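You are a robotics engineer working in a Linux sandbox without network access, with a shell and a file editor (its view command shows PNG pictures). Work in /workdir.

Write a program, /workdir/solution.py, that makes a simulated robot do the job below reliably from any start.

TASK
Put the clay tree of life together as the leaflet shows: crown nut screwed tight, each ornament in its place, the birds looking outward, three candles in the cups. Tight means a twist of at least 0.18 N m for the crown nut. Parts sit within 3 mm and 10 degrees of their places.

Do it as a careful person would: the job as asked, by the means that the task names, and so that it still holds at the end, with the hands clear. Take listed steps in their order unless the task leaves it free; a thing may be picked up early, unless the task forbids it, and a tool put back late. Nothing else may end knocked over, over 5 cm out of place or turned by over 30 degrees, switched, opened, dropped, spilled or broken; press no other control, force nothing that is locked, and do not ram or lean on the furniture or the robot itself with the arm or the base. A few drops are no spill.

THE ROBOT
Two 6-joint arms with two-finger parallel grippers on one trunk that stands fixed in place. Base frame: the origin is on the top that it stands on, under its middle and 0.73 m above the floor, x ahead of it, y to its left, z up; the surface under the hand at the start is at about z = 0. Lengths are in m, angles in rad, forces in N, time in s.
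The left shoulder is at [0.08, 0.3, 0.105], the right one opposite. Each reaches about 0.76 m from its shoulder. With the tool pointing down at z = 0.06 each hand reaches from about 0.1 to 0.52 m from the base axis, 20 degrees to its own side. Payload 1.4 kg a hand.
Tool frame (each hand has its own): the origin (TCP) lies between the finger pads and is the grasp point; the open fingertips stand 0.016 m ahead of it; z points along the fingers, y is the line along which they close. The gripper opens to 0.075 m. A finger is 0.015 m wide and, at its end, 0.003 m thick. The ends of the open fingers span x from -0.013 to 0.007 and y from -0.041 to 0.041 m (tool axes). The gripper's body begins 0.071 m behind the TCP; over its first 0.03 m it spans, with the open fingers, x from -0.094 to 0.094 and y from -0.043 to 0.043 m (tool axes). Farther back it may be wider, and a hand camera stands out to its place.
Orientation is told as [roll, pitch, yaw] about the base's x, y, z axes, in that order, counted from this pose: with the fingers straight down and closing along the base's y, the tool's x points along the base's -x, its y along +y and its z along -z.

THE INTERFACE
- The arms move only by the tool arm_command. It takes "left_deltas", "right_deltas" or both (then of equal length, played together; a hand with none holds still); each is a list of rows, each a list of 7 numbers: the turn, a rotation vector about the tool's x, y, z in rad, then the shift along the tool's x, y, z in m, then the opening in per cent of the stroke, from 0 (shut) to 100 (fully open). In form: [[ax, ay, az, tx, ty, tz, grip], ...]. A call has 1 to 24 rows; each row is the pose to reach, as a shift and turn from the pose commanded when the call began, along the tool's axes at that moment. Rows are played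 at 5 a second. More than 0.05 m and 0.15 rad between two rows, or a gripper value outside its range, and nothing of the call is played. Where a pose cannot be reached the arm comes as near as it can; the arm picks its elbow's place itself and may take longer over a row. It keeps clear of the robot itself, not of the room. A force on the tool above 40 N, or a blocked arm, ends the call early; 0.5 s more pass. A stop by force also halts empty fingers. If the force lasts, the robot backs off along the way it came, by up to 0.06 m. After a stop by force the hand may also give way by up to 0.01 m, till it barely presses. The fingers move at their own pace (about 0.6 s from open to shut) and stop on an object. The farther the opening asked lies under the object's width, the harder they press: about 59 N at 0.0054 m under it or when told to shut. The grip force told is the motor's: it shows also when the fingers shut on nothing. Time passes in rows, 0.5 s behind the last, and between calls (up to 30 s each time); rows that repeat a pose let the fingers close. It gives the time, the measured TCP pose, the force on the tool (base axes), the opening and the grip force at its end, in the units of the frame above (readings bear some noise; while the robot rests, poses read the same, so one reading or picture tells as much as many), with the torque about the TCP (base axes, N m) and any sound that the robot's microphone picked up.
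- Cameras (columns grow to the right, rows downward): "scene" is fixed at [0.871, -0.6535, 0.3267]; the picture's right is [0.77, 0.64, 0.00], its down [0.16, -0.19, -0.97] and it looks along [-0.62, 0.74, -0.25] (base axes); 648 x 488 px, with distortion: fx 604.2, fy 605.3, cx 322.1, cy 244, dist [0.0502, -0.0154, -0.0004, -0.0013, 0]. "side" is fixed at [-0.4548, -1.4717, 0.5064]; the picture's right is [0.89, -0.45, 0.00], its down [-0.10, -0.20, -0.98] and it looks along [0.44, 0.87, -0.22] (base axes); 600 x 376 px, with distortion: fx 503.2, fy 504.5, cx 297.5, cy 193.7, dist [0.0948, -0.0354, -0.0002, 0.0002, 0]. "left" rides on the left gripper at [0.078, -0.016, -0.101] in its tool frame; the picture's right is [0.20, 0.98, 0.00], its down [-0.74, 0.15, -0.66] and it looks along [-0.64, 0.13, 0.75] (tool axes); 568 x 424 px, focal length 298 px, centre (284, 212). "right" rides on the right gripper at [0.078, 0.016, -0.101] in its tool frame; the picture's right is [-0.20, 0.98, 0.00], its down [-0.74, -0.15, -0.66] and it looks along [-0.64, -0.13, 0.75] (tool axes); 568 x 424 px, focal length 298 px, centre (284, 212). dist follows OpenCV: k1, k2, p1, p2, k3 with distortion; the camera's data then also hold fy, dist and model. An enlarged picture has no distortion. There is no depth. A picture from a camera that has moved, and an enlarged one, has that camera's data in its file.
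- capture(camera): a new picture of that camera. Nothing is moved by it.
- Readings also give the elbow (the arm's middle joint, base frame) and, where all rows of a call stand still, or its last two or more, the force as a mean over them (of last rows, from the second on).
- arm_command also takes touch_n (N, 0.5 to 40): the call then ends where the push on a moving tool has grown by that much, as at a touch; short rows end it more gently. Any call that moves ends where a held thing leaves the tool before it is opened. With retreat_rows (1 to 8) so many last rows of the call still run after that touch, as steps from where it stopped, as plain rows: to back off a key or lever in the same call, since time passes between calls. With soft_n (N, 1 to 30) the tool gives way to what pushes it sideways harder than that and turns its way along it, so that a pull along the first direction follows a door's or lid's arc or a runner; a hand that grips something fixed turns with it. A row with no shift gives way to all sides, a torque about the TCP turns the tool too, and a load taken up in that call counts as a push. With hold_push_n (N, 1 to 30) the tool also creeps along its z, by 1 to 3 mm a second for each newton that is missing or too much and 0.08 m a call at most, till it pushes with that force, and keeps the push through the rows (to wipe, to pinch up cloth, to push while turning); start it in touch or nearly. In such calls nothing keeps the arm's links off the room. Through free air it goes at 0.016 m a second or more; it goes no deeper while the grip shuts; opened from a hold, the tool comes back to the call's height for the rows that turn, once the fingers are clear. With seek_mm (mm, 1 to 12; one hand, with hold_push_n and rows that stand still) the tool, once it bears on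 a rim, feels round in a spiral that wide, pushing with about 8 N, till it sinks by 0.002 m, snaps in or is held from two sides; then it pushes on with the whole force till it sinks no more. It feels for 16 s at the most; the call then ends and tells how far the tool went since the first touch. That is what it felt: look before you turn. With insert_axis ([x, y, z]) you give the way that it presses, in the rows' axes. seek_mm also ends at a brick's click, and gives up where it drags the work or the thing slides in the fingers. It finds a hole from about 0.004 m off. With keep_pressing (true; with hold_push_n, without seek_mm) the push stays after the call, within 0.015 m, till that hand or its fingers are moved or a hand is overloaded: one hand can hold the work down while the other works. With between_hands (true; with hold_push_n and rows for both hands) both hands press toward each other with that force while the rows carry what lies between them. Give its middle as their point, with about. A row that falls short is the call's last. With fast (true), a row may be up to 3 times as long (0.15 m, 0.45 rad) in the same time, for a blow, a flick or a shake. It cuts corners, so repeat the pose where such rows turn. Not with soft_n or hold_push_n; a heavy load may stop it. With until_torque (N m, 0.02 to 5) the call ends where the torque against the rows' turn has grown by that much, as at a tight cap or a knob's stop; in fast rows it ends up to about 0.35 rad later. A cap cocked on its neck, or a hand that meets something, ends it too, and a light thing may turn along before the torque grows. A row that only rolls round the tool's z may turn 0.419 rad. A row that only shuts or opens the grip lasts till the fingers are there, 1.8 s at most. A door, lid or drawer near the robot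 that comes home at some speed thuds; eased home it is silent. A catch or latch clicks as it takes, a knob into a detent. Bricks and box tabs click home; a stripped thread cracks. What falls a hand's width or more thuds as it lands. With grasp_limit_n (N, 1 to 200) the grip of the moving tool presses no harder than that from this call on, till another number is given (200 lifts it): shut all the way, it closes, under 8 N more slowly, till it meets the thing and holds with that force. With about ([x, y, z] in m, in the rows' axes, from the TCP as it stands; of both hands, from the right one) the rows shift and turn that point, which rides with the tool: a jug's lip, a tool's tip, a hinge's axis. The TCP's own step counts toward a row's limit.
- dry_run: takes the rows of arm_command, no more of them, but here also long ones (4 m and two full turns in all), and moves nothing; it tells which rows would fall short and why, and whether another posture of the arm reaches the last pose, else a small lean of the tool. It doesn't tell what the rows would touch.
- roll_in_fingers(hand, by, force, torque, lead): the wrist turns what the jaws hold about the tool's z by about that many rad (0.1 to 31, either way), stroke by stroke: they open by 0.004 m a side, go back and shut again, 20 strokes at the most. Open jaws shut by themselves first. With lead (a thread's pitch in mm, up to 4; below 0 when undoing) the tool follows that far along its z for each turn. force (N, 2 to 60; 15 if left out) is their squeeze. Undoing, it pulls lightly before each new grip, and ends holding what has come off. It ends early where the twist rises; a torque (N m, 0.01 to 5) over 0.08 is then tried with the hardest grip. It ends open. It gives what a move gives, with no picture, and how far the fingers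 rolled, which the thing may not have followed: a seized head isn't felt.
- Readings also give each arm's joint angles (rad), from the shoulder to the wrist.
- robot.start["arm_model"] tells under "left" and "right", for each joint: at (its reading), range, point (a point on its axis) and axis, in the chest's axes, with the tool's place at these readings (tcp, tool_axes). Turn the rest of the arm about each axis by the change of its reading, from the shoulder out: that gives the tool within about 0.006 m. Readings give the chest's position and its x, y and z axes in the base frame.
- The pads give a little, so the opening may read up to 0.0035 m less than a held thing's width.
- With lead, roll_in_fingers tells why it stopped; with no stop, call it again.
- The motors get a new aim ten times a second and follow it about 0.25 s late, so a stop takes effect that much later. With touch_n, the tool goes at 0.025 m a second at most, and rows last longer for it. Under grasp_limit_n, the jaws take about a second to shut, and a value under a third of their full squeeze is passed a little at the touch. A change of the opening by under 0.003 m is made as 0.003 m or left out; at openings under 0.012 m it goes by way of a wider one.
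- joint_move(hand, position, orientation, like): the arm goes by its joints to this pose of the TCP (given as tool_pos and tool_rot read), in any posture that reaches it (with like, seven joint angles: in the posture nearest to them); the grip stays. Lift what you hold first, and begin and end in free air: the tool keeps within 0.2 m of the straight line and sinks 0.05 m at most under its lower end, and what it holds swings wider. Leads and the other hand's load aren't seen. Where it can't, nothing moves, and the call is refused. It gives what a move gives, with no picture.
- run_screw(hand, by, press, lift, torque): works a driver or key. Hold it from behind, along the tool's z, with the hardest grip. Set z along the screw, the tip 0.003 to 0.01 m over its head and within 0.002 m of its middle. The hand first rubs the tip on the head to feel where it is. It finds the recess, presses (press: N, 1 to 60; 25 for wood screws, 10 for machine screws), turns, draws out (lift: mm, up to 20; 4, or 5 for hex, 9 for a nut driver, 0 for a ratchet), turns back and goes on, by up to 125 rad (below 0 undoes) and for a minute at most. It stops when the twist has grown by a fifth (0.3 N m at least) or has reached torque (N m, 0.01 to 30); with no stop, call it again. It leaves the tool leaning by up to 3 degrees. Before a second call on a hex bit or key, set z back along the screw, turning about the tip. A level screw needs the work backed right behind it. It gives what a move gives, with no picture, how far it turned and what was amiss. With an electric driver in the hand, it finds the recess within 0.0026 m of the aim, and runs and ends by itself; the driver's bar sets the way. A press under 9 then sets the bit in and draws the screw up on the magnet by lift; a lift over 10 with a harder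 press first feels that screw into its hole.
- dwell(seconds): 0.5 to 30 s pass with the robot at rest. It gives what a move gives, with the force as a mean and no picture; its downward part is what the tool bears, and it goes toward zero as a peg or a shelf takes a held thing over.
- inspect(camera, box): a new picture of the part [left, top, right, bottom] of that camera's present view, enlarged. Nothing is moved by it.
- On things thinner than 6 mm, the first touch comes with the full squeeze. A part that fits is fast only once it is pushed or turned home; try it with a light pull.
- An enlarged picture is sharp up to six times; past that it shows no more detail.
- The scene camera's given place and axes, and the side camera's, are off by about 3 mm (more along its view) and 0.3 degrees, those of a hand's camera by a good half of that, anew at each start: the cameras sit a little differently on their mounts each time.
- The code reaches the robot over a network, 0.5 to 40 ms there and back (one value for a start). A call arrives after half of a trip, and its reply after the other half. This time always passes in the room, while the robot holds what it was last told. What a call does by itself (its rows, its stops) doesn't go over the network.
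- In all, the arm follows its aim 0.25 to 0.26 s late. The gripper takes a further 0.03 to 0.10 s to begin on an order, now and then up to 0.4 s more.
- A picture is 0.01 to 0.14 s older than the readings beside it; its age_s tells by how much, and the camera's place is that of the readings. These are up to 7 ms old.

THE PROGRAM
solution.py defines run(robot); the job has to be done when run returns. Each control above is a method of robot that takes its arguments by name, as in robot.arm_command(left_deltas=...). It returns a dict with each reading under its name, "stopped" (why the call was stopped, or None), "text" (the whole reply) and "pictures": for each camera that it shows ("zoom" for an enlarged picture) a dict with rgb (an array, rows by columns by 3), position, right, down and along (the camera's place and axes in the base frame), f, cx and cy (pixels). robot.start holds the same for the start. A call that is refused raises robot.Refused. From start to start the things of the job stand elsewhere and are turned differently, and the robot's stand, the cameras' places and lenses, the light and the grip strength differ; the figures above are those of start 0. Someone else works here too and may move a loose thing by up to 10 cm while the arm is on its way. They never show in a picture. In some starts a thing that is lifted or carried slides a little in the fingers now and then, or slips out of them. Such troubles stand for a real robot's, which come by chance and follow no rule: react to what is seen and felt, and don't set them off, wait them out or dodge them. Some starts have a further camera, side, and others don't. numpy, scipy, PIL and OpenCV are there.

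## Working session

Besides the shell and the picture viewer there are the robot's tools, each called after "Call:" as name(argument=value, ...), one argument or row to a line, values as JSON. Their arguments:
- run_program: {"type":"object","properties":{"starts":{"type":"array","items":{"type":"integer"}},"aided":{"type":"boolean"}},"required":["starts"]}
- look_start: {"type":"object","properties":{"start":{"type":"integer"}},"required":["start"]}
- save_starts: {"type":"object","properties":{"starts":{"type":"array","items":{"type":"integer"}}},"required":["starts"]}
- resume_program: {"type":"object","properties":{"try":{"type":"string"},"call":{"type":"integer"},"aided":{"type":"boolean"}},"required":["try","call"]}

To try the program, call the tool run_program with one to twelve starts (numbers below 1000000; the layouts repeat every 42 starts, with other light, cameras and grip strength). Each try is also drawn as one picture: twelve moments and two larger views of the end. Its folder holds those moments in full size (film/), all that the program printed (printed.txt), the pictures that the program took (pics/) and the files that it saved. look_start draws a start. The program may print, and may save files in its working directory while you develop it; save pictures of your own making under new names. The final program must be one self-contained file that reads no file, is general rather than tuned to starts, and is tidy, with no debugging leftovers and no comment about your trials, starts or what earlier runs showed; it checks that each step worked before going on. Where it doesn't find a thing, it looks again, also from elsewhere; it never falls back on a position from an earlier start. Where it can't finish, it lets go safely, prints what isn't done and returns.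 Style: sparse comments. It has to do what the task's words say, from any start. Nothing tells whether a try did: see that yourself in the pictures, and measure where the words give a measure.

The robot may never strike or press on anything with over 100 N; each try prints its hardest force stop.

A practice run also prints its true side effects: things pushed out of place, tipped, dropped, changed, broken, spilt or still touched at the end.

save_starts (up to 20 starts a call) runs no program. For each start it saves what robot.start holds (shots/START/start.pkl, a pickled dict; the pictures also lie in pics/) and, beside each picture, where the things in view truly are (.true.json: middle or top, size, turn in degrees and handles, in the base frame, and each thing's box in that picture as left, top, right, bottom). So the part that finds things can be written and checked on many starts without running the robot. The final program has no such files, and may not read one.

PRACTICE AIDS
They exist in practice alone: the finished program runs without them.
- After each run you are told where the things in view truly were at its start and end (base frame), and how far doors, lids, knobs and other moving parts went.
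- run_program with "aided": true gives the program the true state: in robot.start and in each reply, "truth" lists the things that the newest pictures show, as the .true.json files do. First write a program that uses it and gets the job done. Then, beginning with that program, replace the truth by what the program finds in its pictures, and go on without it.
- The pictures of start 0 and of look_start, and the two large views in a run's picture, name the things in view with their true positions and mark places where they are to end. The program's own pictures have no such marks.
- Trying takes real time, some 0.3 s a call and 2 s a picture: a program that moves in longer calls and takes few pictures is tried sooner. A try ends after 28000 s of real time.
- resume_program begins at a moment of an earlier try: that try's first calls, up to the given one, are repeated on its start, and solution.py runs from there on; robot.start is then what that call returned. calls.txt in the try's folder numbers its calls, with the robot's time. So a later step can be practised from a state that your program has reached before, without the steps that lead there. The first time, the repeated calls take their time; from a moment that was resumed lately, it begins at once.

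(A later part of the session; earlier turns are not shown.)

```bash
cd /workdir && cat src/c_vision.py
```

```text
# ---------------------------------------------------------------- pictures

# Typical (red - green, green - blue) of each colour, as shares of the brightest channel.
TINTS = {BLUE: [(-0.1, -0.5), (-0.06, -0.28), (0.1, -0.25)], PINK: [(0.72, -0.28), (0.42, -0.2), (0.75, -0.13)],
         GREEN: [(-0.5, 0.52), (-0.28, 0.3), (-0.22, 0.52)], RED: [(0.73, 0.04), (0.48, 0.03), (0.73, 0.09)],
         ORANGE: [(0.62, 0.25), (0.5, 0.24)], YELLOW: [(0.05, 0.65), (0.02, 0.5), (0.2, 0.52), (0.35, 0.48), (0.48, 0.42)],
         TEAL: [(-0.58, -0.03), (-0.33, 0.0)], PURPLE: [(0.37, -0.54), (0.36, -0.38)],
         WOOD: [(0.32, 0.25), (0.22, 0.29), (0.1, 0.28), (0.25, 0.17)], GREY: [(0, 0), (0.1, 0.1), (-0.12, 0.08), (0.17, 0.03)]}


def tint_table():
    """For each hue and saturation, how far it belongs to each colour."""
    grid = np.stack(np.meshgrid(*[np.linspace(-1, 1, 129)] * 2, indexing="ij"), -1)
    far = np.stack([((grid[..., None, :] - np.array(TINTS[c])) ** 2).sum(-1).min(-1) for c in sorted(TINTS)], -1)
    like = np.exp(-(far - far.min(-1, keepdims=True)) / 0.008)
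    return (like / like.sum(-1, keepdims=True)).astype(np.float32)


def likeness_table():
    """How well one colour may pass for another in shade or glare; the last row is for no colour."""
    table = np.diag(np.arange(METAL + 2) < WOOD).astype(float)
    for a, b, share in ((ORANGE, YELLOW, 0.5), (ORANGE, RED, 0.5), (PINK, RED, 0.5), (GREEN, TEAL, 0.3), (BLUE, PURPLE, 0.3)):
        table[a, b] = table[b, a] = share
    return table


TINT_TABLE, ALIKE = tint_table(), likeness_table()


def tint(rgb, wood=(255, 1.0)):
    """Indices into the tint table. Bright orange pales to the colour of wood, but stays redder than wood as bright."""
    top = rgb.max(-1) + 3
    red, yellow = ((rgb[..., k] - rgb[..., k + 1]) / top for k in (0, 1))
    pale = (top > wood[0]) & (red > wood[1] + 0.055 - 0.001 * (top - wood[0])) & (red < 0.56) & (np.abs(yellow - 0.28) < 0.14)
    return tuple((64 * np.where(pale, orange, v) + 64.5).astype(int) for v, orange in zip((red, yellow), TINTS[ORANGE][0]))


def wood_tone(rgb):
    """The usual brightness of the wood in a picture, and its redness at that brightness."""
    wood = rgb[TINT_TABLE[tint(rgb)][..., WOOD] > 0.5]
    if len(wood) < 200:
        return 255, 1.0
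    level = np.sort(wood[:, 0])[len(wood) // 2]
    wood = wood[np.abs(wood[:, 0] - level) < 8]
    return max(level, 170), max(np.percentile(1 - wood[:, 1] / wood[:, 0], 80), 0.11)


def membership(rgb, colour, wood):
    """How far pixels (floats) are of this colour, from 0 to 1."""
    a, b = tint(rgb, wood)
    share = TINT_TABLE[a, b, np.minimum(colour, GREY)]
    return np.where(colour == DARK, np.clip((95 - rgb.max(-1)) / 30, 0, 1) * TINT_TABLE[a, b, WOOD:].sum(-1), share)


class View:
    """A picture with its camera. Slack is how far (m) things may show off their true places."""
    hands = []

    def __init__(self, picture):
        self.rgb = np.asarray(picture["rgb"], np.float32)
        self.wood = wood_tone(self.rgb[::6, ::6])
        axes = np.array([picture[k] for k in ("right", "down", "along")]).T
        self.pose, self.slack = pose(Rotation.from_matrix(axes).as_matrix(), picture["position"]), 5e-5
        self.f = float(picture["f"])
        self.centre = np.array([picture["cx"], picture["cy"]], float)
        self.size = np.array(self.rgb.shape[1::-1])

    def pixels(self, X):
        """Where points of the camera's frame show."""
        return self.centre + self.f * X[..., :2] / np.maximum(X[..., 2:], 1e-3)

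    def project(self, X):
        return self.pixels(apply(inv(self.pose), X))

    def rays(self, uv):
        return np.concatenate([(uv - self.centre) / self.f, np.ones(uv.shape[:-1] + (1,))], -1)

    def direction(self, uv):
        return unit(self.rays(uv) @ self.pose[:3, :3].T)

    def scale(self, X):
        """Pixels to the metre at a point."""
        return self.f / max(apply(inv(self.pose), X)[2], 0.06)

    def holds(self, uv, border=2):
        return ((uv > border) & (uv < self.size - border)).all(-1)

    def sample(self, uv):
        at = (uv - 0.5).astype(np.float32)
        return cv2.remap(self.rgb, at[..., 0], at[..., 1], cv2.INTER_LINEAR, borderMode=cv2.BORDER_REPLICATE)


class Outline:
    """One piece as a camera sees it."""

    def __init__(self, view, piece, T):
        X = apply(T, piece.points)
        self.colour = piece.colour
        self.whole = X[:, 2].min() > 0.01
        uv = view.pixels(X)
        self.low, self.high = uv.min(0), uv.max(0)
        self.shown = X[:, 2].max() > 0.01 and (self.high > 0).all() and (self.low < view.size).all()
        if self.shown:
            order = cv2.convexHull(uv.astype(np.float32), returnPoints=False)[:, 0]
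            self.corners, self.polygon = X[order], uv[order]
            normals = piece.planes[:, :3] @ T[:3, :3].T
            offset = piece.planes[:, 3] - normals @ T[:3, 3]
            nearness = -normals / np.where(offset == 0, 1e-9, offset)[:, None]
            self.front, self.back = nearness[offset > 0].T, nearness[offset <= 0].T
            self.shown = self.front.size > 0

    def samples(self, step):
        edges = np.roll(self.polygon, -1, 0) - self.polygon
        length = np.linalg.norm(edges, axis=1)
        ends = np.cumsum(length)
        at = np.arange(step / 2, ends[-1], step)
        k = np.searchsorted(ends, at)
        part = 1 - (ends[k] - at) / length[k]
        X = self.corners[k] + part[:, None] * (self.corners[(k + 1) % len(ends)] - self.corners[k])
        return X, edges[k, ::-1] * [1, -1] / length[k, None]


def outlines(view, shape, T):
    T = inv(view.pose) @ T
    return [o for o in (Outline(view, piece, T) for piece in shape) if o.shown]


def first_hit(view, shown, uv):
    """Which of the outlines each pixel shows, or -1."""
    rays = view.rays(uv)
    nearest, who = np.zeros(len(uv)), np.full(len(uv), -1)
    for k, o in enumerate(shown):
        i = np.flatnonzero(((uv >= o.low) & (uv <= o.high)).all(1))
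        if len(i):
            w = (rays[i] @ o.front).min(1)
            hit = (w > nearest[i]) & (w > (rays[i] @ o.back).max(1))
            nearest[i[hit]], who[i[hit]] = w[hit], k
    return who


def contour(view, shape, T, others, step):
    """Points of the shape's visible colour borders: place in the camera's frame, outward normal, both colours."""
    own = outlines(view, shape, T)
    parts = [(*o.samples(step), k) for k, o in enumerate(own) if o.whole]
    if not parts:
        return np.zeros((0, 3)), np.zeros((0, 2)), np.zeros(0, int), np.zeros(0, int)
    X, n = np.vstack([p[0] for p in parts]), np.vstack([p[1] for p in parts])
    owner = np.concatenate([np.full(len(p[0]), p[2]) for p in parts])
    keep = view.holds(view.pixels(X), 4)
    X, n, owner = X[keep], n[keep], owner[keep]
    uv = view.pixels(X)
    shown = own + others
    colours = np.array([o.colour for o in shown] + [-1])
    inner, outer, beyond = first_hit(view, shown, np.vstack([uv - 0.3 * n, uv + 0.7 * n, uv + 3 * n])).reshape(3, -1)
    keep = (inner == owner) & (colours[outer] != colours[owner]) & (colours[beyond] == colours[outer])
    return X[keep], n[keep], colours[owner[keep]], colours[outer[keep]]


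def find_borders(view, uv, n, inside, outside, reach):
    """How far along each normal the border truly lies, and how clear it is (0 to 1)."""
    stride = max(1.0, reach / 14)
    half = int(np.ceil(reach / stride)) + 4
    t = np.arange(-half, half + 1) * stride
    rgb = view.sample(uv[:, None] + t[:, None] * n[:, None])
    own = membership(rgb, inside[:, None], view.wood)
    known = (outside >= 0) & (outside < WOOD) & (inside >= GREY)
    own[known] = 1 - membership(rgb[known], outside[known, None], view.wood)
    sums = np.cumsum(own, 1)
    drop = (2 * sums[:, 3:-3] - sums[:, :-6] - sums[:, 6:]) / 3
    mids = t[3:-3] + stride / 2
    change = np.linalg.norm(rgb[:, 5:-1] + rgb[:, 4:-2] - rgb[:, 3:-3] - rgb[:, 2:-4], axis=2) / 2
    metal = inside == METAL
    drop[metal] = np.minimum(change[metal] / 60, 0.7) * (reach <= 6)
    k = np.argmax(drop * (1 - 0.4 * (mids / t[-1]) ** 2), 1)
    rows = np.arange(len(uv))
    at, clear = mids[k], drop[rows, k]
    if stride == 1:
        fine = np.arange(-3.5, 3.6, 0.5)
        rgb = view.sample(uv[:, None] + (at[:, None] + fine)[..., None] * n[:, None])
        slope = ((rgb[:, 2:] - rgb[:, :-2]) ** 2).sum(2) ** 0.5
        j = 1 + np.argmax((slope * np.exp(-(fine[1:-1] / 3) ** 2))[:, 1:-1], 1)
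        a, b, c = slope[rows, j - 1], slope[rows, j], slope[rows, j + 1]
        at = at + fine[j + 1] + 0.5 * np.clip((c - a) / np.maximum(4 * b - 2 * a - 2 * c, 1e-6), -1, 1)
    return at, np.clip(clear, 0, 1)


def information(turns, shifts, R=np.eye(3), lever=np.zeros(3)):
    """Weights of a belief with these spreads (rad, m) along the axes R; lever leads from its pivot to the thing's middle."""
    A = block_diag(R.T, R.T)
    A[3:, :3] = R.T @ np.cross(lever, np.eye(3)).T
    A /= np.r_[np.broadcast_to(turns, 3), np.broadcast_to(shifts, 3)][:, None]
    return A.T @ A


class Fit:
    """A shape's pose, refined until its borders lie on those of the pictures.
    Each view may also slip sideways by its slack, and show all borders a little too far out or in."""

    def __init__(self, views, kind, T, belief, others, reaches):
        self.pose, self.slips = T, np.zeros((len(views), 3))
        self.weights, self.score = belief, 0.0
        hidden = [view.hands + [o for s, P in others for o in outlines(view, s, P)] for view in views]
        prior = block_diag(belief, *(np.diag(1 / np.square([v.slack, v.slack, 1.5e-4])) for v in views))
        for reach in reaches:
            matches = [m for k, view in enumerate(views) for m in self.match(k, view, kind, hidden[k], reach)]
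            if not matches:
                return
            for _ in range(4):
                c = apply(self.pose, kind.centre)
                J, r, clear, noise, wide = (np.concatenate(v) for v in zip(*[self.errors(c, *m) for m in matches]))
                w = clear ** 2 * (clear > 0.25) / (1 + (r / wide) ** 2) ** 2 / noise ** 2
                off = np.r_[gap(T, self.pose)[:3], c - apply(T, kind.centre), self.slips.ravel()]
                spread = inv(J.T @ (J * w[:, None]) + prior)
                step = -spread @ (J.T @ (w * r) + prior @ off)
                self.pose, self.slips = nudged(self.pose, step[:6], c), self.slips + step[6:].reshape(-1, 3)
        self.weights = inv(spread[:6, :6])
        self.score = float(np.sum((clear > 0.3) * np.exp(-(r / wide) ** 2)) / (len(r) + 8))

    def match(self, k, view, kind, hidden, reach):
        scale = view.scale(apply(self.pose, kind.centre))
        X, n, inside, outside = contour(view, kind.shape, self.pose, hidden, np.clip(scale * kind.radius / 30, 2, 6))
        if len(X) < 8:
            return []
        reach = max(reach * MM * scale, 2.5)
        uv = view.pixels(X) + scale * self.slips[k, :2]
        at, clear = find_borders(view, uv, n, inside, outside, reach)
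        slip = np.zeros((len(X), self.slips.size))
        slip[:, 3 * k:3 * k + 3] = scale * np.c_[n, np.ones(len(X))]
        return [(view, apply(inv(self.pose) @ view.pose, X), n, slip, (uv * n).sum(1) + at, clear, reach)]

    def errors(self, c, view, local, n, slip, goal, clear, reach):
        P = apply(self.pose, local)
        X = apply(inv(view.pose), P)
        g = np.c_[n, -(n * X[:, :2]).sum(1) / X[:, 2]] * (view.f / X[:, 2:]) @ view.pose[:3, :3].T
        r = (view.pixels(X) * n).sum(1) + slip @ self.slips.ravel() - goal
        one = np.ones(len(r))
        return np.c_[np.cross(P - c, g), g, slip], r, clear, one * max(1.5, reach / 3), one * max(1.5, reach / 2)


# ---------------------------------------------------------------- finding things

def painted(view, items, shrink, border=0):
    """The colour that each pixel of a shrunk picture from above should have, or -1; items are shapes with poses."""
    canvas = np.full(view.size[::-1] // shrink + 2 * border, -1, np.int16)
    to_camera = inv(view.pose)
    for piece, X in sorted(((p, apply(T, p.points)) for shape, T in items for p in shape), key=lambda p: p[1][:, 2].max()):
        X = apply(to_camera, X)
        if X[:, 2].min() > 0.01:
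            corners = cv2.convexHull(np.round((view.pixels(X) / shrink + border - 0.5) * 8).astype(np.int32))
            cv2.fillConvexPoly(canvas, corners, int(piece.colour), shift=3)
    return canvas


def grown(mask, radius):
    return cv2.distanceTransform((~mask).astype(np.uint8), cv2.DIST_L2, 3) <= radius


class Patch:
    """Coloured pixels that hang together in a shrunk picture."""

    def __init__(self, view, shrink, colours, covered, mask):
        self.view, self.shrink, self.colours, self.covered, self.mask = view, shrink, colours, covered, mask
        self.pixels = (np.argwhere(mask)[:, ::-1] + 0.5) * shrink
        self.middle = self.pixels.mean(0)
        self.point = meet([view], [self.middle], 0.018)
        self.area = len(self.pixels) * (shrink / view.scale(self.point)) ** 2

    def might_be(self, kind):
        share = ALIKE[kind.colour, self.colours[self.mask]].mean()
        return share > 0.25 and 0.18 < self.area / kind.area < 3.5

    def match(self, kind, T, slip=None):
        """How well a kind in this pose covers the patch, and where its middle then shows.
        It is shifted by the slip (m) if one is given, else onto the patch."""
        canvas, middle = painted(self.view, [(kind.shape, T)], self.shrink, 40), apply(T, kind.centre)
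        v, u = np.nonzero(canvas >= 0)
        own, u, v = canvas[v, u], u - 40, v - 40
        shift = np.zeros(2) if slip is None else slip * self.view.scale(middle) / self.shrink
        for again in range(3 * (slip is None), -1, -1):
            x, y = u + round(shift[0]), v + round(shift[1])
            i = np.flatnonzero((x >= 0) & (y >= 0) & (x < self.mask.shape[1]) & (y < self.mask.shape[0]))
            inside = self.mask[y[i], x[i]].sum()
            i = i[~self.covered[y[i], x[i]] & (own[i] < WOOD)]
            if again and len(i):
                shift = self.middle / self.shrink - 0.5 - [u[i].mean(), v[i].mean()]
        score = ALIKE[own[i], self.colours[y[i], x[i]]].sum() / max(len(i) + len(self.pixels) - inside, 0.6 * len(u), 1)
        return score, self.view.project(middle) + shift * self.shrink


def find_patches(view, known, screens, shrink, scale):
    """The patches that neither known things explain nor screens cover, the largest first.
    A motley patch may be two things, so each of its main colours counts as a patch too."""
    size = view.size // shrink
    rgb = view.rgb[shrink // 2::shrink, shrink // 2::shrink][:size[1], :size[0]]
    colours = np.where(rgb.max(-1) > 28, TINT_TABLE[tint(rgb, view.wood)].argmax(-1), GREY)
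    reach, expected = scale * MM / shrink, painted(view, known, shrink)
    covered = grown(painted(view, screens, shrink) >= 0, 2 * reach)
    for colour in range(WOOD):
        covered |= grown(ALIKE[expected, colour] >= 0.5, 7 * reach) & (colours == colour)
    spare = (colours < WOOD) & ~covered
    spare &= grown(~grown(~spare, max(reach, 1)), 2 * reach + 1)
    count, labels = cv2.connectedComponents(grown(spare, 1.5 * reach).astype(np.uint8))
    found = []
    for mask in (spare & (labels == k) for k in range(1, count)):
        shares = np.bincount(colours[mask], minlength=WOOD) / max(mask.sum(), 1)
        parts = [mask & (colours == c) for c in range(WOOD) if 0.2 < shares[c] < 0.75]
        found += [Patch(view, shrink, colours, covered | mask & ~part, part) for part in [mask] + parts if part.sum() > 12]
    return sorted((p for p in found if p.area > 1e-4), key=lambda p: -p.area)


def meet(views, pixels, height):
    """The point nearest to the pixels' rays; the height only settles what they leave open."""
    A, b = 0.01 * np.outer(EZ, EZ), 0.01 * height * EZ
    for view, uv in zip(views, pixels):
        across = np.eye(3) - np.outer(view.direction(uv), view.direction(uv))
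        A, b = A + across, b + across @ view.pose[:3, 3]
    return np.linalg.solve(A + 1e-9 * np.eye(3), b)


def hovers(points, others):
    low = np.r_[points[np.argmin(points[:, 2])] - 0.008 * EZ, 1]
    return low[2] > 0 and not any((piece.planes @ inv(T) @ low).max() < 0.008 for shape, T in others for piece in shape)


def recognise(patches, kinds, others):
    """The kind and pose that best explain patches of one thing in one or more views, after their score."""
    views, guesses, best = [p.view for p in patches], [], (0.0, None, None)
    for kind in kinds:
        for rest in kind.attitudes:
            height = apply(rest, kind.centre)[2]
            T = shifted(rest, meet(views, [p.middle for p in patches], height) - height * EZ)
            scores, pixels = zip(*[p.match(kind, T) for p in patches])
            T = shifted(T, meet(views, pixels, height) - apply(T, kind.centre))
            guesses.append((np.mean(scores) + 0.02 * (rest[2, 2] > 0.99), kind, T))
    tried = []
    for _, kind, T in sorted(guesses, key=lambda g: -g[0]):
        if len(tried) < 4 and not any(k is kind and kind.apart(T, other) < 0.5 for k, other in tried):
            tried.append((kind, T))
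            belief = information([0.1, 0.1, 0.3], [0.01, 0.01, 0.001 if len(views) == 1 else 0.01])
            fit = Fit(views, kind, T, belief, others, (12, 8, 5, 3, 2, 1) if kind.radius > 0.05 else (5, 3, 2, 1))
            score = 0.65 * np.mean([p.match(kind, fit.pose, s[:2])[0] for p, s in zip(patches, fit.slips)]) + 0.35 * fit.score
            score += 0.03 * (fit.pose[2, 2] > 0.95) - 0.27 * hovers(apply(fit.pose, kind.points), others)
            best = max(best, (score, kind, fit.pose), key=lambda b: b[0])
    return best


def find_disc(view):
    """Where on the table a picture shows the foot's blue ring round its pink middle, after how clearly it does."""
    spots = np.mgrid[0.04:0.64:0.008, -0.64:0.56:0.008, 0:1].reshape(3, -1).T
    shares = {colour: membership(view.rgb, np.array(colour), view.wood) for colour in (BLUE, PINK)}
    scores = 0.0
    for colour, r, z, weight in ((PINK, 30, 22, 0.3), (BLUE, 48, 18, 0.35), (BLUE, 66, 16, 0.35), (BLUE, 90, 16, -0.4)):
        uv = view.project(spots[:, None] + np.c_[disc(0, 0, r, 20), np.full(20, z)] * MM)
        at = np.clip(uv, 0, view.size - 1).astype(int)
        scores = scores + weight * (shares[colour][at[..., 1], at[..., 0]] * view.holds(uv)).mean(1)
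    return scores.max(), spots[np.argmax(scores)]


def find_board(views, masks, corners, places):
    """Where a pale board with these corners stands; places are tried first, masks tell where the hand shows."""
    share = np.linspace(0.08, 0.92, 7)[:, None, None]
    sides = np.roll(corners, -1, 0) - corners
    rim = (corners + share * sides).reshape(-1, 3)
    outward = np.tile(unit(np.roll(sides, 1, 0)), (len(share), 1))

    def scores(poses, offset):
        total, count = 0.0, 0.3
        X = apply(poses, np.vstack([rim - offset * outward, rim + offset * outward]))
        for view, mask in zip(views, masks):
            local = apply(inv(view.pose), X)
            uv = view.pixels(local)
            at = np.clip(uv, 0, view.size - 1).astype(int)
            seen = view.holds(uv) & (local[..., 2] > 0.1) & (local[..., 2] < 0.7) & ~mask[at[..., 1], at[..., 0]]
            inner, outer = np.split(view.rgb.min(-1)[at[..., 1], at[..., 0]], 2, axis=1)
            seen = np.logical_and(*np.split(seen, 2, axis=1))
            total, count = total + seen * np.clip(7 * (inner - outer) / (inner + outer + 1), -1, 1), count + seen
        return (total / count).mean(1)

    best = places[np.argmax(scores(places, 0.008))]
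    for step, offset in ((0.003, 0.005), (0.001, 0.003)):
        x = np.array(list(itertools.product(range(-4, 5), repeat=3))) * step
        poses = pose(spin(2, 4 * x[:, 2]) @ best[:3, :3], best[:3, 3] + x * [1, 1, 0])
        found = scores(poses, offset)
        best = poses[np.argmax(found)]
    return found.max(), best
```

```bash
cd /workdir && cat src/d_world.py src/e_arm.py
```

```text
# ---------------------------------------------------------------- kinds of things

class Field:
    """Distances from a shape, kept on a grid."""

    def __init__(self, shape, cell):
        points = np.vstack([p.points for p in shape])
        self.cell, self.low = cell, points.min(0) - 12 * cell
        solid = np.zeros(np.ceil(np.ptp(points, axis=0) / cell).astype(int) + 25, bool)
        for piece in shape:
            a = ((piece.points.min(0) - self.low) / cell).astype(int)
            b = ((piece.points.max(0) - self.low) / cell).astype(int) + 2
            X = np.moveaxis(np.mgrid[a[0]:b[0], a[1]:b[1], a[2]:b[2]], 0, -1) * cell + self.low
            depth = (X @ piece.planes[:, :3].T + piece.planes[:, 3]).max(-1)
            solid[a[0]:b[0], a[1]:b[1], a[2]:b[2]] |= depth < 0.35 * cell
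        self.far = (distance_transform_edt(~solid) * cell).astype(np.float32)
        self.skin = np.argwhere(solid & (distance_transform_edt(solid) < 1.5)) * cell + self.low

    def __call__(self, X):
        at = (X - self.low) / self.cell
        inside = np.clip(at, 0, np.array(self.far.shape) - 1)
        i = (inside + 0.5).astype(int)
        return self.far[i[..., 0], i[..., 1], i[..., 2]] + 0.8 * self.cell * np.abs(at - inside).max(-1)


def finger_balls():
    balls = []
    for z, x0, x1, thick in ((14.7, -5.5, 6, 2.6), (11.5, -9, 6.3, 3), (8, -12, 6.5, 3.4), (4, -15, 6.8, 3.8), (-1, -19, 7, 4.4),
                             (-7, -23, 7.5, 5.2), (-14, -29, 8, 6.4), (-22, -35, 8.6, 9), (-31, -44, 9.5, 12), (-42, -70, 11, 18),
                             (-55, -94, 14, 26)):
        for x in np.linspace(x0 + thick / 2, x1 - thick / 2, int((x1 - x0 - thick) / (thick + 2)) + 2):
            balls.append((x, thick / 2, z, thick / 2))
    return np.array(balls) * MM


FINGER_BALLS = finger_balls()
TOPPLE = 0.006
HAND = {1: finger(1), -1: finger(-1), 0: palm()}


def hand_balls(hand, opening):
    """Balls (x, y, z, radius) in the tool's frame that fill the fingers, the gripper and its camera."""
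    s = SIDE[hand]
    body = [(x, y, -88, 19) for x in (-78, -55, -30, -4) for y in (-27, 0, 27)] + [(-44, 0, z, 34) for z in (-120, -150)]
    camera = [(x, -s * x / 5, -112, 9) for x in (5, 20, 35, 50)] + [(84, -s * 17, -109, 23)]
    one = FINGER_BALLS + [0, opening / 2, 0, 0]
    return np.vstack([np.array(camera + body) * MM, one, one * [1, -1, 1, 1]])


# A way to hold a part: the tool's pose in the part's frame, the width there, and how awkward it is.
Hold = namedtuple("Hold", "grasp width awkward")


def between_pads(X):
    """Middle and width of the points (tool's frame) that the pads would close on, and how easily they would slide out."""
    beyond = np.max([X[:, 2] - 0.016, X[:, 0] - 0.006, 0.6 * X[:, 2] - 0.8 * X[:, 0] - 0.014], 0)
    inner, outer = X[beyond < -0.002], X[beyond < 0.001]
    if len(inner) < 20 or np.ptp(outer[:, 1]) > np.ptp(inner[:, 1]) + 0.0015:
        return 0.0, 0.0, np.inf
    low, high = outer[:, 1].min(), outer[:, 1].max()
    one, other = outer[outer[:, 1] < low + 0.0012, ::2], outer[outer[:, 1] > high - 0.0012, ::2]
    skew = norm(one.mean(0) - other.mean(0)) / (high - low + MM)
    return (low + high) / 2, high - low, 40 * skew ** 2 + 20 / min(len(one), len(other))


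def grips(centre, width, tilts, depths, frames=(np.eye(3),), ease=0.0):
    """Ways to hold a place (mm) on a part. A tilt above 0 lowers the camera; depth is how far the place lies from
    the TCP toward the fingertips."""
    found = []
    for frame, tilt, depth in itertools.product(frames, tilts, depths):
        R = frame @ DOWN @ spin(1, -tilt * DEG)
        place = (np.array(centre) - R @ [-2 + depth / 6, 0, depth]) * MM
        found.append(Hold(pose(R, place), width * MM, ease + abs(tilt - 15) / 90 + (depth - min(depths)) / 20))
    return found


class Kind:
    """A sort of thing. Copies are its turns about z that look alike; rests and leans are the tilts (degrees) at which
    it may lie, leans only by chance and at any of the rolls about its z; shank is the length (mm) that goes into its host.
    Lays are the poses in which it may be set down, each with the pose that it then sinks to and how unwelcome it is."""

    def __init__(self, name, shape, colour=None, cell=1.0, copies=1, holds=(), rests=(0,), leans=(), rolls=(0,), shank=0, squeeze=25):
        self.name, self.shape, self.colour = name, shape, colour
        self.shank, self.squeeze = shank * MM, squeeze
        self.points = np.vstack([p.points for p in shape])
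        self.centre = (self.points.min(0) + self.points.max(0)) / 2
        self.radius = float(np.linalg.norm(self.points - self.centre, axis=1).max())
        self.field = Field(shape, cell * MM)
        skin = self.field.skin
        self.area = 0.27 * len(skin) * (cell * MM) ** 2
        self.balls = skin[np.unique((skin / (3.5 * cell * MM + 0.002)).round(), axis=0, return_index=True)[1]]
        self.round = copies > 2
        self.copies = pose(spin(2, np.arange(copies) * 2 * np.pi / copies))
        self.rests = [self.resting(spin(0, tilt * DEG)) for tilt in rests]
        self.snap = 0.22 if leans else 0.4
        self.pinned = shank == 15
        self.lays = [(rest, rest, 0.5 if tilt else 6.0 * self.pinned) for tilt, rest in zip(rests, self.rests) if tilt != 180] * 2
        self.lays += [(shifted(self.resting(spin(0, (tilt + off) * DEG)), TOPPLE * EZ), rest, 2.5)
                      for tilt, rest in zip(rests, self.rests) for off in (-11, 11) if tilt % 180]
        self.attitudes = [self.resting(spin(2, yaw * DEG) @ spin(0, tilt * DEG) @ spin(2, roll * DEG)) for tilt in (*rests, *leans)
                          for roll in (rolls if tilt in leans and tilt % 180 else [0])
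                          for yaw in range(0, 360 if tilt % 180 else max(360 // copies, 45), 15)]
        self.holds = [h for h in holds if self.closes(h)]

    def closes(self, hold):
        balls = hand_balls("left", hold.width + 4 * MM)
        return (self.field(apply(hold.grasp, balls[:, :3])) - balls[:, 3]).min() > 0

    def spare_holds(self, T):
        """Further ways to shift it as it lies in this pose: from above, wherever two faces oppose each other."""
        skin, found = apply(T, self.field.skin), []
        for yaw, tilt in itertools.product(range(0, 360, 15), range(-45, 46, 15)):
            R = spin(2, yaw * DEG) @ DOWN @ spin(1, -tilt * DEG)
            tip = np.r_[apply(T, self.centre)[:2], skin[:, 2].min() + 0.003 + 0.006 * abs(R[2, 0])]
            sure = []
            for shift in np.arange(-0.024, 0.025, 0.003):
                tool = pose(R, tip + shift * unit(R[:, 0] * [1, 1, 0]) - 0.016 * R[:, 2])
                middle, width, slippery = between_pads(apply(inv(tool), skin))
                awkward = 0.6 + slippery + abs(tilt) / 90 + 20 * abs(shift) + 50 * max(width - 0.03, 0)
                if 0.003 < width < 0.055 and slippery < 3:
                    sure.append(Hold(inv(T) @ tool @ pose(None, middle * EY), 0.002 * np.round(width / 0.002), awkward))
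            found += sorted(filter(self.closes, sure), key=lambda hold: hold.awkward)[:1]
        return found

    def resting(self, R):
        """The pose in which it stands turned by R on the table, its middle over the origin."""
        middle = R @ self.centre
        return pose(R, [-middle[0], -middle[1], -(self.points @ R[2]).min()])

    def apart(self, A, B):
        """The angle between two attitudes, as far as they can be told apart."""
        if self.round:
            return angle(A[:3, 2], B[:3, 2])
        return norm(gap(self.like(A, B), B)[:3])

    def like(self, T, model):
        """Of the poses that look the same as T, the one that is turned most like the model."""
        M = T[:3, :3].T @ model[:3, :3]
        a, step = np.arctan2(M[1, 0] - M[0, 1], M[0, 0] + M[1, 1]), 2 * np.pi / len(self.copies)
        return T @ pose(spin(2, a if self.round else step * np.round(a / step)))

    def settled(self, T):
        """A measured pose made level and set on the table, where it nearly is so."""
        up, middle = T[2, :3], apply(T, self.centre)
        for rest in self.rests:
            true = rest[2, :3]
            if self.round:
                true = spin(2, np.arctan2(up[1], up[0]) - np.arctan2(true[1], true[0])) @ true
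            if angle(true, up) < self.snap:
                T = nudged(T, np.r_[turn_of(swing(T[:3, :3] @ true, EZ)), 0, 0, 0], middle)
        low = apply(T, self.points)[:, 2].min()
        return shifted(T, -low * EZ) if low < 0.004 else T


def make_kinds():
    steep, any_way = range(-60, 61, 10), [*range(-60, 61, 10), -135, -120, -105, -90, -75, 75, 90, 105, 120, 135]
    both = [spin(2, 0.0), spin(2, np.pi)]

    def across(slope):
        return [spin(1, -slope * DEG) @ spin(2, a) for a in (np.pi / 2, -np.pi / 2)]

    flat = [s * t for s in (-1, 1) for t in (50, 60, 70, 80, 90, 100)]
    perch = (grips((2, 0, 28.5), 14, range(-120, 121, 15), (3, 9), both)
             + grips((-16, 0, 37), 8.6, flat, (8, 11, 13), across(44), 0.2)
             + grips((2.5, 0, 26), 24.5, flat, (8, 11, 13), across(20), 0.6))
    ornament = dict(copies=24, shank=15)
    kinds = [
        Kind("foot", foot(), BLUE, 2, 2, holds=grips((0, 0, 112), 5.6, range(-90, 91, 10), (2,))
             + grips((0, 0, 112), 9, range(-90, 91, 10), (2,), [spin(2, np.pi / 2)]), squeeze=200),
        Kind("long bough", long_bough(), BLUE, 1.5, 2, leans=(92, 180), squeeze=200,
             holds=grips((48, 0, 31), 7, steep, (4,)) + grips((-48, 0, 31), 7, steep, (4,), ease=0.4)),
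        Kind("short bough", short_bough(), BLUE, 1, 2, leans=(60, 90, 117, 180), squeeze=40, holds=grips((0, 0, 14), 33.2, steep, (5, 9))
             + grips((52, 0, 33), 14.7, range(-60, 61, 20), (6,), spin(2, np.radians(range(0, 360, 45))), 2.0)),
        Kind("bead", bead(), ORANGE, copies=24, holds=grips((0, 0, 21), 34, any_way, (2, 8)), rests=(0, 90)),
        Kind("crown nut", nut(), YELLOW, copies=24, holds=grips((0, 0, 25), 30, any_way, (2, 8)), rests=(0, 90, 180), shank=10),
        Kind("candle", candle(), PURPLE, copies=24, rests=(0, 90), shank=16,
             holds=grips((0, 0, 46), 18, any_way, (3, 8, 11)) + grips((0, 0, 34), 18, steep, (3, 8, 11), ease=0.1)),
        Kind("pomegranate", pomegranate(), RED, holds=grips((0, 0, 26.6), 28, any_way, (3, 8)), rests=(0, 68), leans=(95, 121, 146, 180), **ornament),
        Kind("cactus", cactus(), GREEN, holds=grips((0, 0, 33), 24.5, any_way, (3, 8)), rests=(0, 91), leans=(65, 128, 180), **ornament)]
    for name, colour in (("pink flower", PINK), ("orange flower", ORANGE)):
        kinds.append(Kind(name, flower(colour), colour, holds=grips((0, 0, 26.7), 29.5, any_way, (3, 8)),
                          rests=(0, 59, 93, 180), leans=(125, 160), **ornament))
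    for name, colour in (("teal bird", TEAL), ("yellow bird", YELLOW)):
        kinds.append(Kind(name, bird(colour), colour, holds=perch, rests=(90, -90), shank=15,
                          leans=(0, 65, 117, 180), rolls=range(0, 360, 30)))
    kinds += [Kind("leaflet", leaflet(), cell=4), Kind("pin rack", rack(60, 115), cell=2), Kind("candle rack", rack(30, 85), cell=2),
              Kind("arm mount", arm_mount(), cell=3), Kind("pole", pole(), cell=4)]
    return {kind.name: kind for kind in kinds}


class Thing:
    """A thing on the table or on its host; one that was seen only once keeps that patch."""

    def __init__(self, kind, T=np.eye(4), glimpse=None):
        self.kind, self.pose, self.glimpse = kind, T, glimpse
        self.host = None

    @property
    def points(self):
        return apply(self.pose, self.kind.points)

    @property
    def centre(self):
        return apply(self.pose, self.kind.centre)

    @property
    def balls(self):
        return apply(self.pose, self.kind.balls)

    def carried_by(self, other):
        return self is other or (self.host is not None and self.host.carried_by(other))


def distances(things, X, radii):
    """How far each set of balls (X: sets, balls, 3) stays from the things; no more than 0.04 m is told."""
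    flat = X.reshape(-1, 3)
    radii = np.broadcast_to(radii, X.shape[:-1]).ravel()
    least = np.full(len(flat), 0.04)
    low, high = (flat - radii[:, None] - 0.04).T.copy(), (flat + radii[:, None] + 0.04).T.copy()
    for thing in things:
        a, b = thing.points.min(0), thing.points.max(0)
        i = np.flatnonzero((low[2] < b[2]) & (low[1] < b[1]) & (high[1] > a[1]) & (low[0] < b[0]) & (high[0] > a[0]))
        if len(i):
            least[i] = np.minimum(least[i], thing.kind.field(apply(inv(thing.pose), flat[i])) - radii[i])
    return least.reshape(X.shape[:-1]).min(-1)


LINK_RADII = np.array([40, 40, 48, 44, 36, 34, 34, 34, 42, 40, 38, 36]) * MM


def link_balls(points, axes):
    """Middles of the balls that fill upper arm, forearm and wrist, from the joints' points and axes."""
    def between(a, b, shares):
        return a[..., None, :] + np.array(shares)[:, None] * (b - a)[..., None, :]
    shoulder, elbow, knuckle, wrist = (points[..., j, :] for j in (1, 2, 3, 4))
    crook = elbow + 0.06 * np.cross(unit(knuckle - elbow), axes[..., 2, :])
    return np.concatenate([between(shoulder, elbow, (0.55, 0.77, 1)), between(crook, knuckle, np.linspace(0, 1, 6)),
                           between(knuckle, wrist, (0.5, 1)), (wrist + 0.044 * axes[..., 4, :])[..., None, :]], -2)


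# ---------------------------------------------------------------- arms

STROKE = 0.075
FRICTION_LAG = np.array([0.7, 3.0, 2.5, 7.0, 6.5, 6.5]) * 1e-3
# What the readings hide: joint offsets, sag per N m, turn and shift of the camera, turn and shift of the base.
FLAWS = np.r_[np.zeros(7), 1.1e-3, 1.1e-3, [0.012] * 3, np.zeros(12)]
FLAW_SPREAD = np.r_[[0.015] * 3, [0.05] * 3, 1e-5, 4e-4, 4e-4, [4e-3] * 3, [3e-3] * 3, [1.5e-3] * 3, [0.01] * 3, [8e-3] * 3]


def gravity_torques(hand, q):
    T, points, axes = chain(hand, q)
    masses = [(1, 1.4, (points[..., 1, :] + points[..., 2, :]) / 2), (2, 1.0, (points[..., 2, :] + points[..., 3, :]) / 2),
              (3, 0.8, (points[..., 3, :] + points[..., 4, :]) / 2), (5, 0.78, (T @ [-0.033, 0, -0.101, 1])[..., :3])]
    torques = np.zeros(np.shape(q))
    for last, mass, at in masses:
        lever = at[..., None, :] - points
        torques += (np.arange(6) <= last) * 9.81 * mass * (lever[..., 0] * axes[..., 1] - lever[..., 1] * axes[..., 0])
    return torques


class Arm:
    """One arm, moved and read in true joints and poses."""

    def __init__(self, robot, hand):
        self.robot, self.hand = robot, hand
        self.side = SIDE[hand]
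        self.home = np.array([0.35 * self.side, -0.3, 1.5, 1.2, 0, 0])
        self.grip, self.load, self.held, self.trail = STROKE, None, np.eye(4), self.home
        self.bias, self.sense = np.zeros(6), np.zeros(6)
        self.reply = self.read(robot.start)
        self.aim = forward(hand, self.reading)
        self.wide = View(robot.capture(camera=hand)["pictures"][hand])
        self.told_lens = inv(self.aim) @ self.wide.pose
        self.screen = painted(self.wide, self.fingers(self.aim), 1) >= 0
        self.window = ~grown(np.pad(self.screen[1:-1, 1:-1], 1, constant_values=True), 26)
        self.sightings, self.mishaps = [], []
        self.assume(FLAWS)

    def assume(self, flaws):
        self.flaws = flaws
        self.lens = nudged(np.eye(4), flaws[12:18]) @ self.told_lens
        self.base = nudged(np.eye(4), flaws[18:], BASE[self.hand])

    def read(self, reply):
        R = Rotation.from_euler("xyz", reply[self.hand + "_tool_rot"]).as_matrix() @ DOWN
        self.reading = inverse(self.hand, pose(R, reply[self.hand + "_tool_pos"]))[0]
        self.opening = reply[self.hand + "_grip_width"]
        return reply

    def hidden(self, q):
        return self.flaws[:6] + self.flaws[6:12] * gravity_torques(self.hand, q)

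    @property
    def q(self):
        return self.reading + self.hidden(self.reading)

    @property
    def tool(self):
        return self.forward(self.q)

    def forward(self, q):
        return self.base @ forward(self.hand, q)

    def solve(self, T):
        q, room = inverse(self.hand, inv(self.base) @ T)
        told = q - self.flaws[:6]
        return q, np.minimum(room, np.minimum(told - JOINT_LOW, JOINT_HIGH - told).min(-1))

    def balls(self, q, opening):
        """Middles and radii of the balls that fill links and hand, with a margin for all but the fingers."""
        T, points, axes = chain(self.hand, q)
        hand = hand_balls(self.hand, opening)
        X = np.concatenate([link_balls(points, axes), apply(T, hand[:, :3])], -2)
        return apply(self.base, X), np.r_[LINK_RADII + 0.008, hand[:, 3] + np.clip(hand[:, 3] - 0.005, 0, 0.005)]

    def fingers(self, tool=None):
        tool = self.tool if tool is None else tool
        return [(shape, tool @ pose(None, [0, side * self.opening / 2, 0])) for side, shape in HAND.items()]

    def look(self, around=None, margin=0.0):
        """A picture, enlarged on the given points if there are any."""
        if around is None:
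            view = View(self.robot.capture(camera=self.hand)["pictures"][self.hand])
        else:
            X, size = np.maximum(apply(inv(self.tool @ self.lens), around), [-9, -9, 0.03]), self.wide.size
            uv = np.clip(self.wide.pixels(X), 0, size)
            share = np.clip(((np.ptp(uv, axis=0) + 2 * margin * self.wide.f / X[:, 2].mean()) / size).max(), 1 / 6, 1)
            low = np.clip((uv.min(0) + uv.max(0) - share * size) / 2, 0, (1 - share) * size)
            box = [int(v) for v in np.r_[low, low + share * size]]
            view = View(self.robot.inspect(camera=self.hand, box=box)["pictures"]["zoom"])
        self.reading = inverse(self.hand, view.pose @ inv(self.told_lens))[0]
        view.pose = self.camera(self.reading)
        return view

    def camera(self, reading):
        return self.forward(reading + self.hidden(reading)) @ self.lens

    def has_in_view(self, cameras, X):
        """Which points each camera pose shows from near by, clear of the open hand and of the picture's edges."""
        local = apply(inv(cameras), X)
        at = np.clip(self.wide.pixels(local), 0, self.wide.size - 1).astype(int)
        return self.window[at[..., 1], at[..., 0]] & (local[..., 2] > 0.1) & (np.linalg.norm(local, axis=-1) < 0.58)

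    def jump(self, q):
        """Goes to a posture by the robot's own path, which also sets the command anew."""
        told = q - self.hidden(q)
        self.sense = np.sign(told - self.reading)
        self.aim = forward(self.hand, told)
        angles = Rotation.from_matrix(self.aim[:3, :3] @ DOWN).as_euler("xyz")
        self.read(self.robot.joint_move(hand=self.hand, position=self.aim[:3, 3].tolist(), orientation=angles.tolist(),
                                        like=joints_to_reading(self.hand, told)))
        self.bias = np.zeros(6)

    def send(self, aims, **options):
        """Plays commanded tool poses; tells whether they ran to their end."""
        steps = []
        for A, B in zip([self.aim] + aims, aims):
            x = gap(A, B)
            count = int(max(norm(x[:3]) / 0.145, norm(x[3:]) / 0.049)) + 1
            steps += [nudged(A, x * k / count) for k in range(1, count)] + [B]
        for first in range(0, len(steps), 24):
            part = steps[first:first + 24]
            rows = [[*turn_of(D[:3, :3]).tolist(), *D[:3, 3].tolist(), float(np.clip(100 * self.grip / STROKE, 0, 100))]
                    for D in inv(self.aim) @ np.array(part)]
            self.reply = self.read(self.robot.arm_command(**{self.hand + "_deltas": rows}, **options))
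            self.aim = part[-1]
            if self.reply["stopped"] or "out of reach" in self.reply["text"]:
                self.aim = forward(self.hand, self.reading + self.bias)
                return False
        return True

    def follow(self, postures, pace=1.0, rest=1, free=True, **options):
        """Goes through postures, ahead of the joints' friction. Only a move that ends in free air shows the sag."""
        corners = np.vstack([self.q, postures])
        path = np.vstack([np.linspace(a, b, int(np.abs(b - a).max() / 0.02) + 1, endpoint=False)
                          for a, b in zip(corners, corners[1:])] + [corners[-1]])
        T = forward(self.hand, path)
        turns = Rotation.from_matrix(T[1:, :3, :3] @ np.swapaxes(T[:-1, :3, :3], 1, 2)).magnitude()
        effort = np.max([np.linalg.norm(np.diff(T[:, :3, 3], axis=0), axis=1) / 0.042, turns / 0.118,
                         np.abs(np.diff(path, axis=0)).max(1) / 0.16], 0)
        done = np.r_[0, np.cumsum(effort / pace + 1e-9)]
        for count in itertools.count(1):
            steps = np.minimum(1, np.minimum(np.arange(1, count + 1) * 0.6, np.arange(count, 0, -1) * 0.4))
            if steps.sum() >= done[-1]:
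                break
        rows = np.array([np.interp(np.cumsum(steps) / steps.sum() * done[-1], done, joint) for joint in path.T]).T
        rows -= self.hidden(rows - self.flaws[:6])
        aims, anchor = [], self.reading
        for q in rows:
            moved = ((q - anchor) * self.sense > 0) | (np.abs(q - anchor) > 0.3 * FRICTION_LAG)
            self.sense, anchor = np.where(moved, np.sign(q - anchor), self.sense), np.where(moved, q, anchor)
            aims.append(forward(self.hand, np.clip(anchor + self.bias + FRICTION_LAG * self.sense, JOINT_LOW, JOINT_HIGH)))
        whole = self.send(aims + aims[-1:] * rest, **options)
        if whole and free:
            self.bias += 0.7 * np.clip(anchor - self.reading, -0.05, 0.05)
        return whole

    def line(self, T, pace=0.5, about=None, **options):
        """Goes straight to a tool pose; about is a point of the tool that is to move straight."""
        start, about = self.tool, np.zeros(3) if about is None else about
        x = np.r_[gap(start, T)[:3], apply(T, about) - apply(start, about)]
        count = int(max(norm(x[:3]) / 0.05, norm(x[3:]) / 0.008)) + 1
        poses = np.array([nudged(start, x * k / count, apply(start, about)) for k in range(1, count + 1)])
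        return self.follow(np.clip(self.solve(poses)[0], JOINT_LOW, JOINT_HIGH), pace, **options)

    def settle(self, T, tolerance, about=None, tries=3, **options):
        about = np.zeros(3) if about is None else about
        for _ in range(tries):
            if norm(apply(T, about) - apply(self.tool, about)) < tolerance and norm(gap(self.tool, T)[:3]) < 0.03:
                break
            if not self.line(T, 0.4, about, **options):
                return False
        return True

    def jaws(self, opening, squeeze=None, rows=1):
        self.grip = min(opening, STROKE)
        self.send([self.aim] * rows, **({} if squeeze is None else {"grasp_limit_n": squeeze}))


def calibrate(arm, foot, movable):
    """Finds the arm's flaws from its sightings (joint readings, the foot's pose in the camera's frame, weights, and where
    the foot stood, None if where it is now). Returns the foot's pose, which may shift only if it is movable, and the
    worst of the sightings' misses, in standard deviations."""
    readings, seen, weights, stood = zip(*arm.sightings)
    readings, middle = np.array(readings), pose(None, foot.kind.centre)
    torques, seen = gravity_torques(arm.hand, readings), np.array(seen) @ middle
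    whitening = np.swapaxes(np.linalg.cholesky(inv(inv(weights) + inv(information(2.5e-3, 6e-4)))), 1, 2)
    spread = np.r_[FLAW_SPREAD, np.array([0.3, 0.05, 0.05]) * (1 if movable else 1e-4)]

    def placed(x):
        return nudged(foot.pose, np.r_[0, 0, x[24:], 0])

    def misses(y):
        x = y * spread
        arm.assume(FLAWS + x[:24])
        found = arm.forward(readings + arm.flaws[:6] + arm.flaws[6:12] * torques) @ arm.lens @ seen
        true = np.array([placed(x) if T is None else T for T in stood]) @ middle
        off = np.c_[Rotation.from_matrix((found @ inv(true))[:, :3, :3]).as_rotvec(), (found - true)[:, :3, 3]]
        off = (whitening @ off[..., None])[..., 0]
        return np.r_[(off / (1 + (off ** 2).sum(1, keepdims=True) / 40) ** 0.25).ravel(), y]

    y = least_squares(misses, np.r_[(arm.flaws - FLAWS) / FLAW_SPREAD, 0, 0, 0], max_nfev=15).x
    worst = np.linalg.norm(misses(y)[:-len(y)].reshape(-1, 6), axis=1).max()
    return placed(y * spread), worst
```

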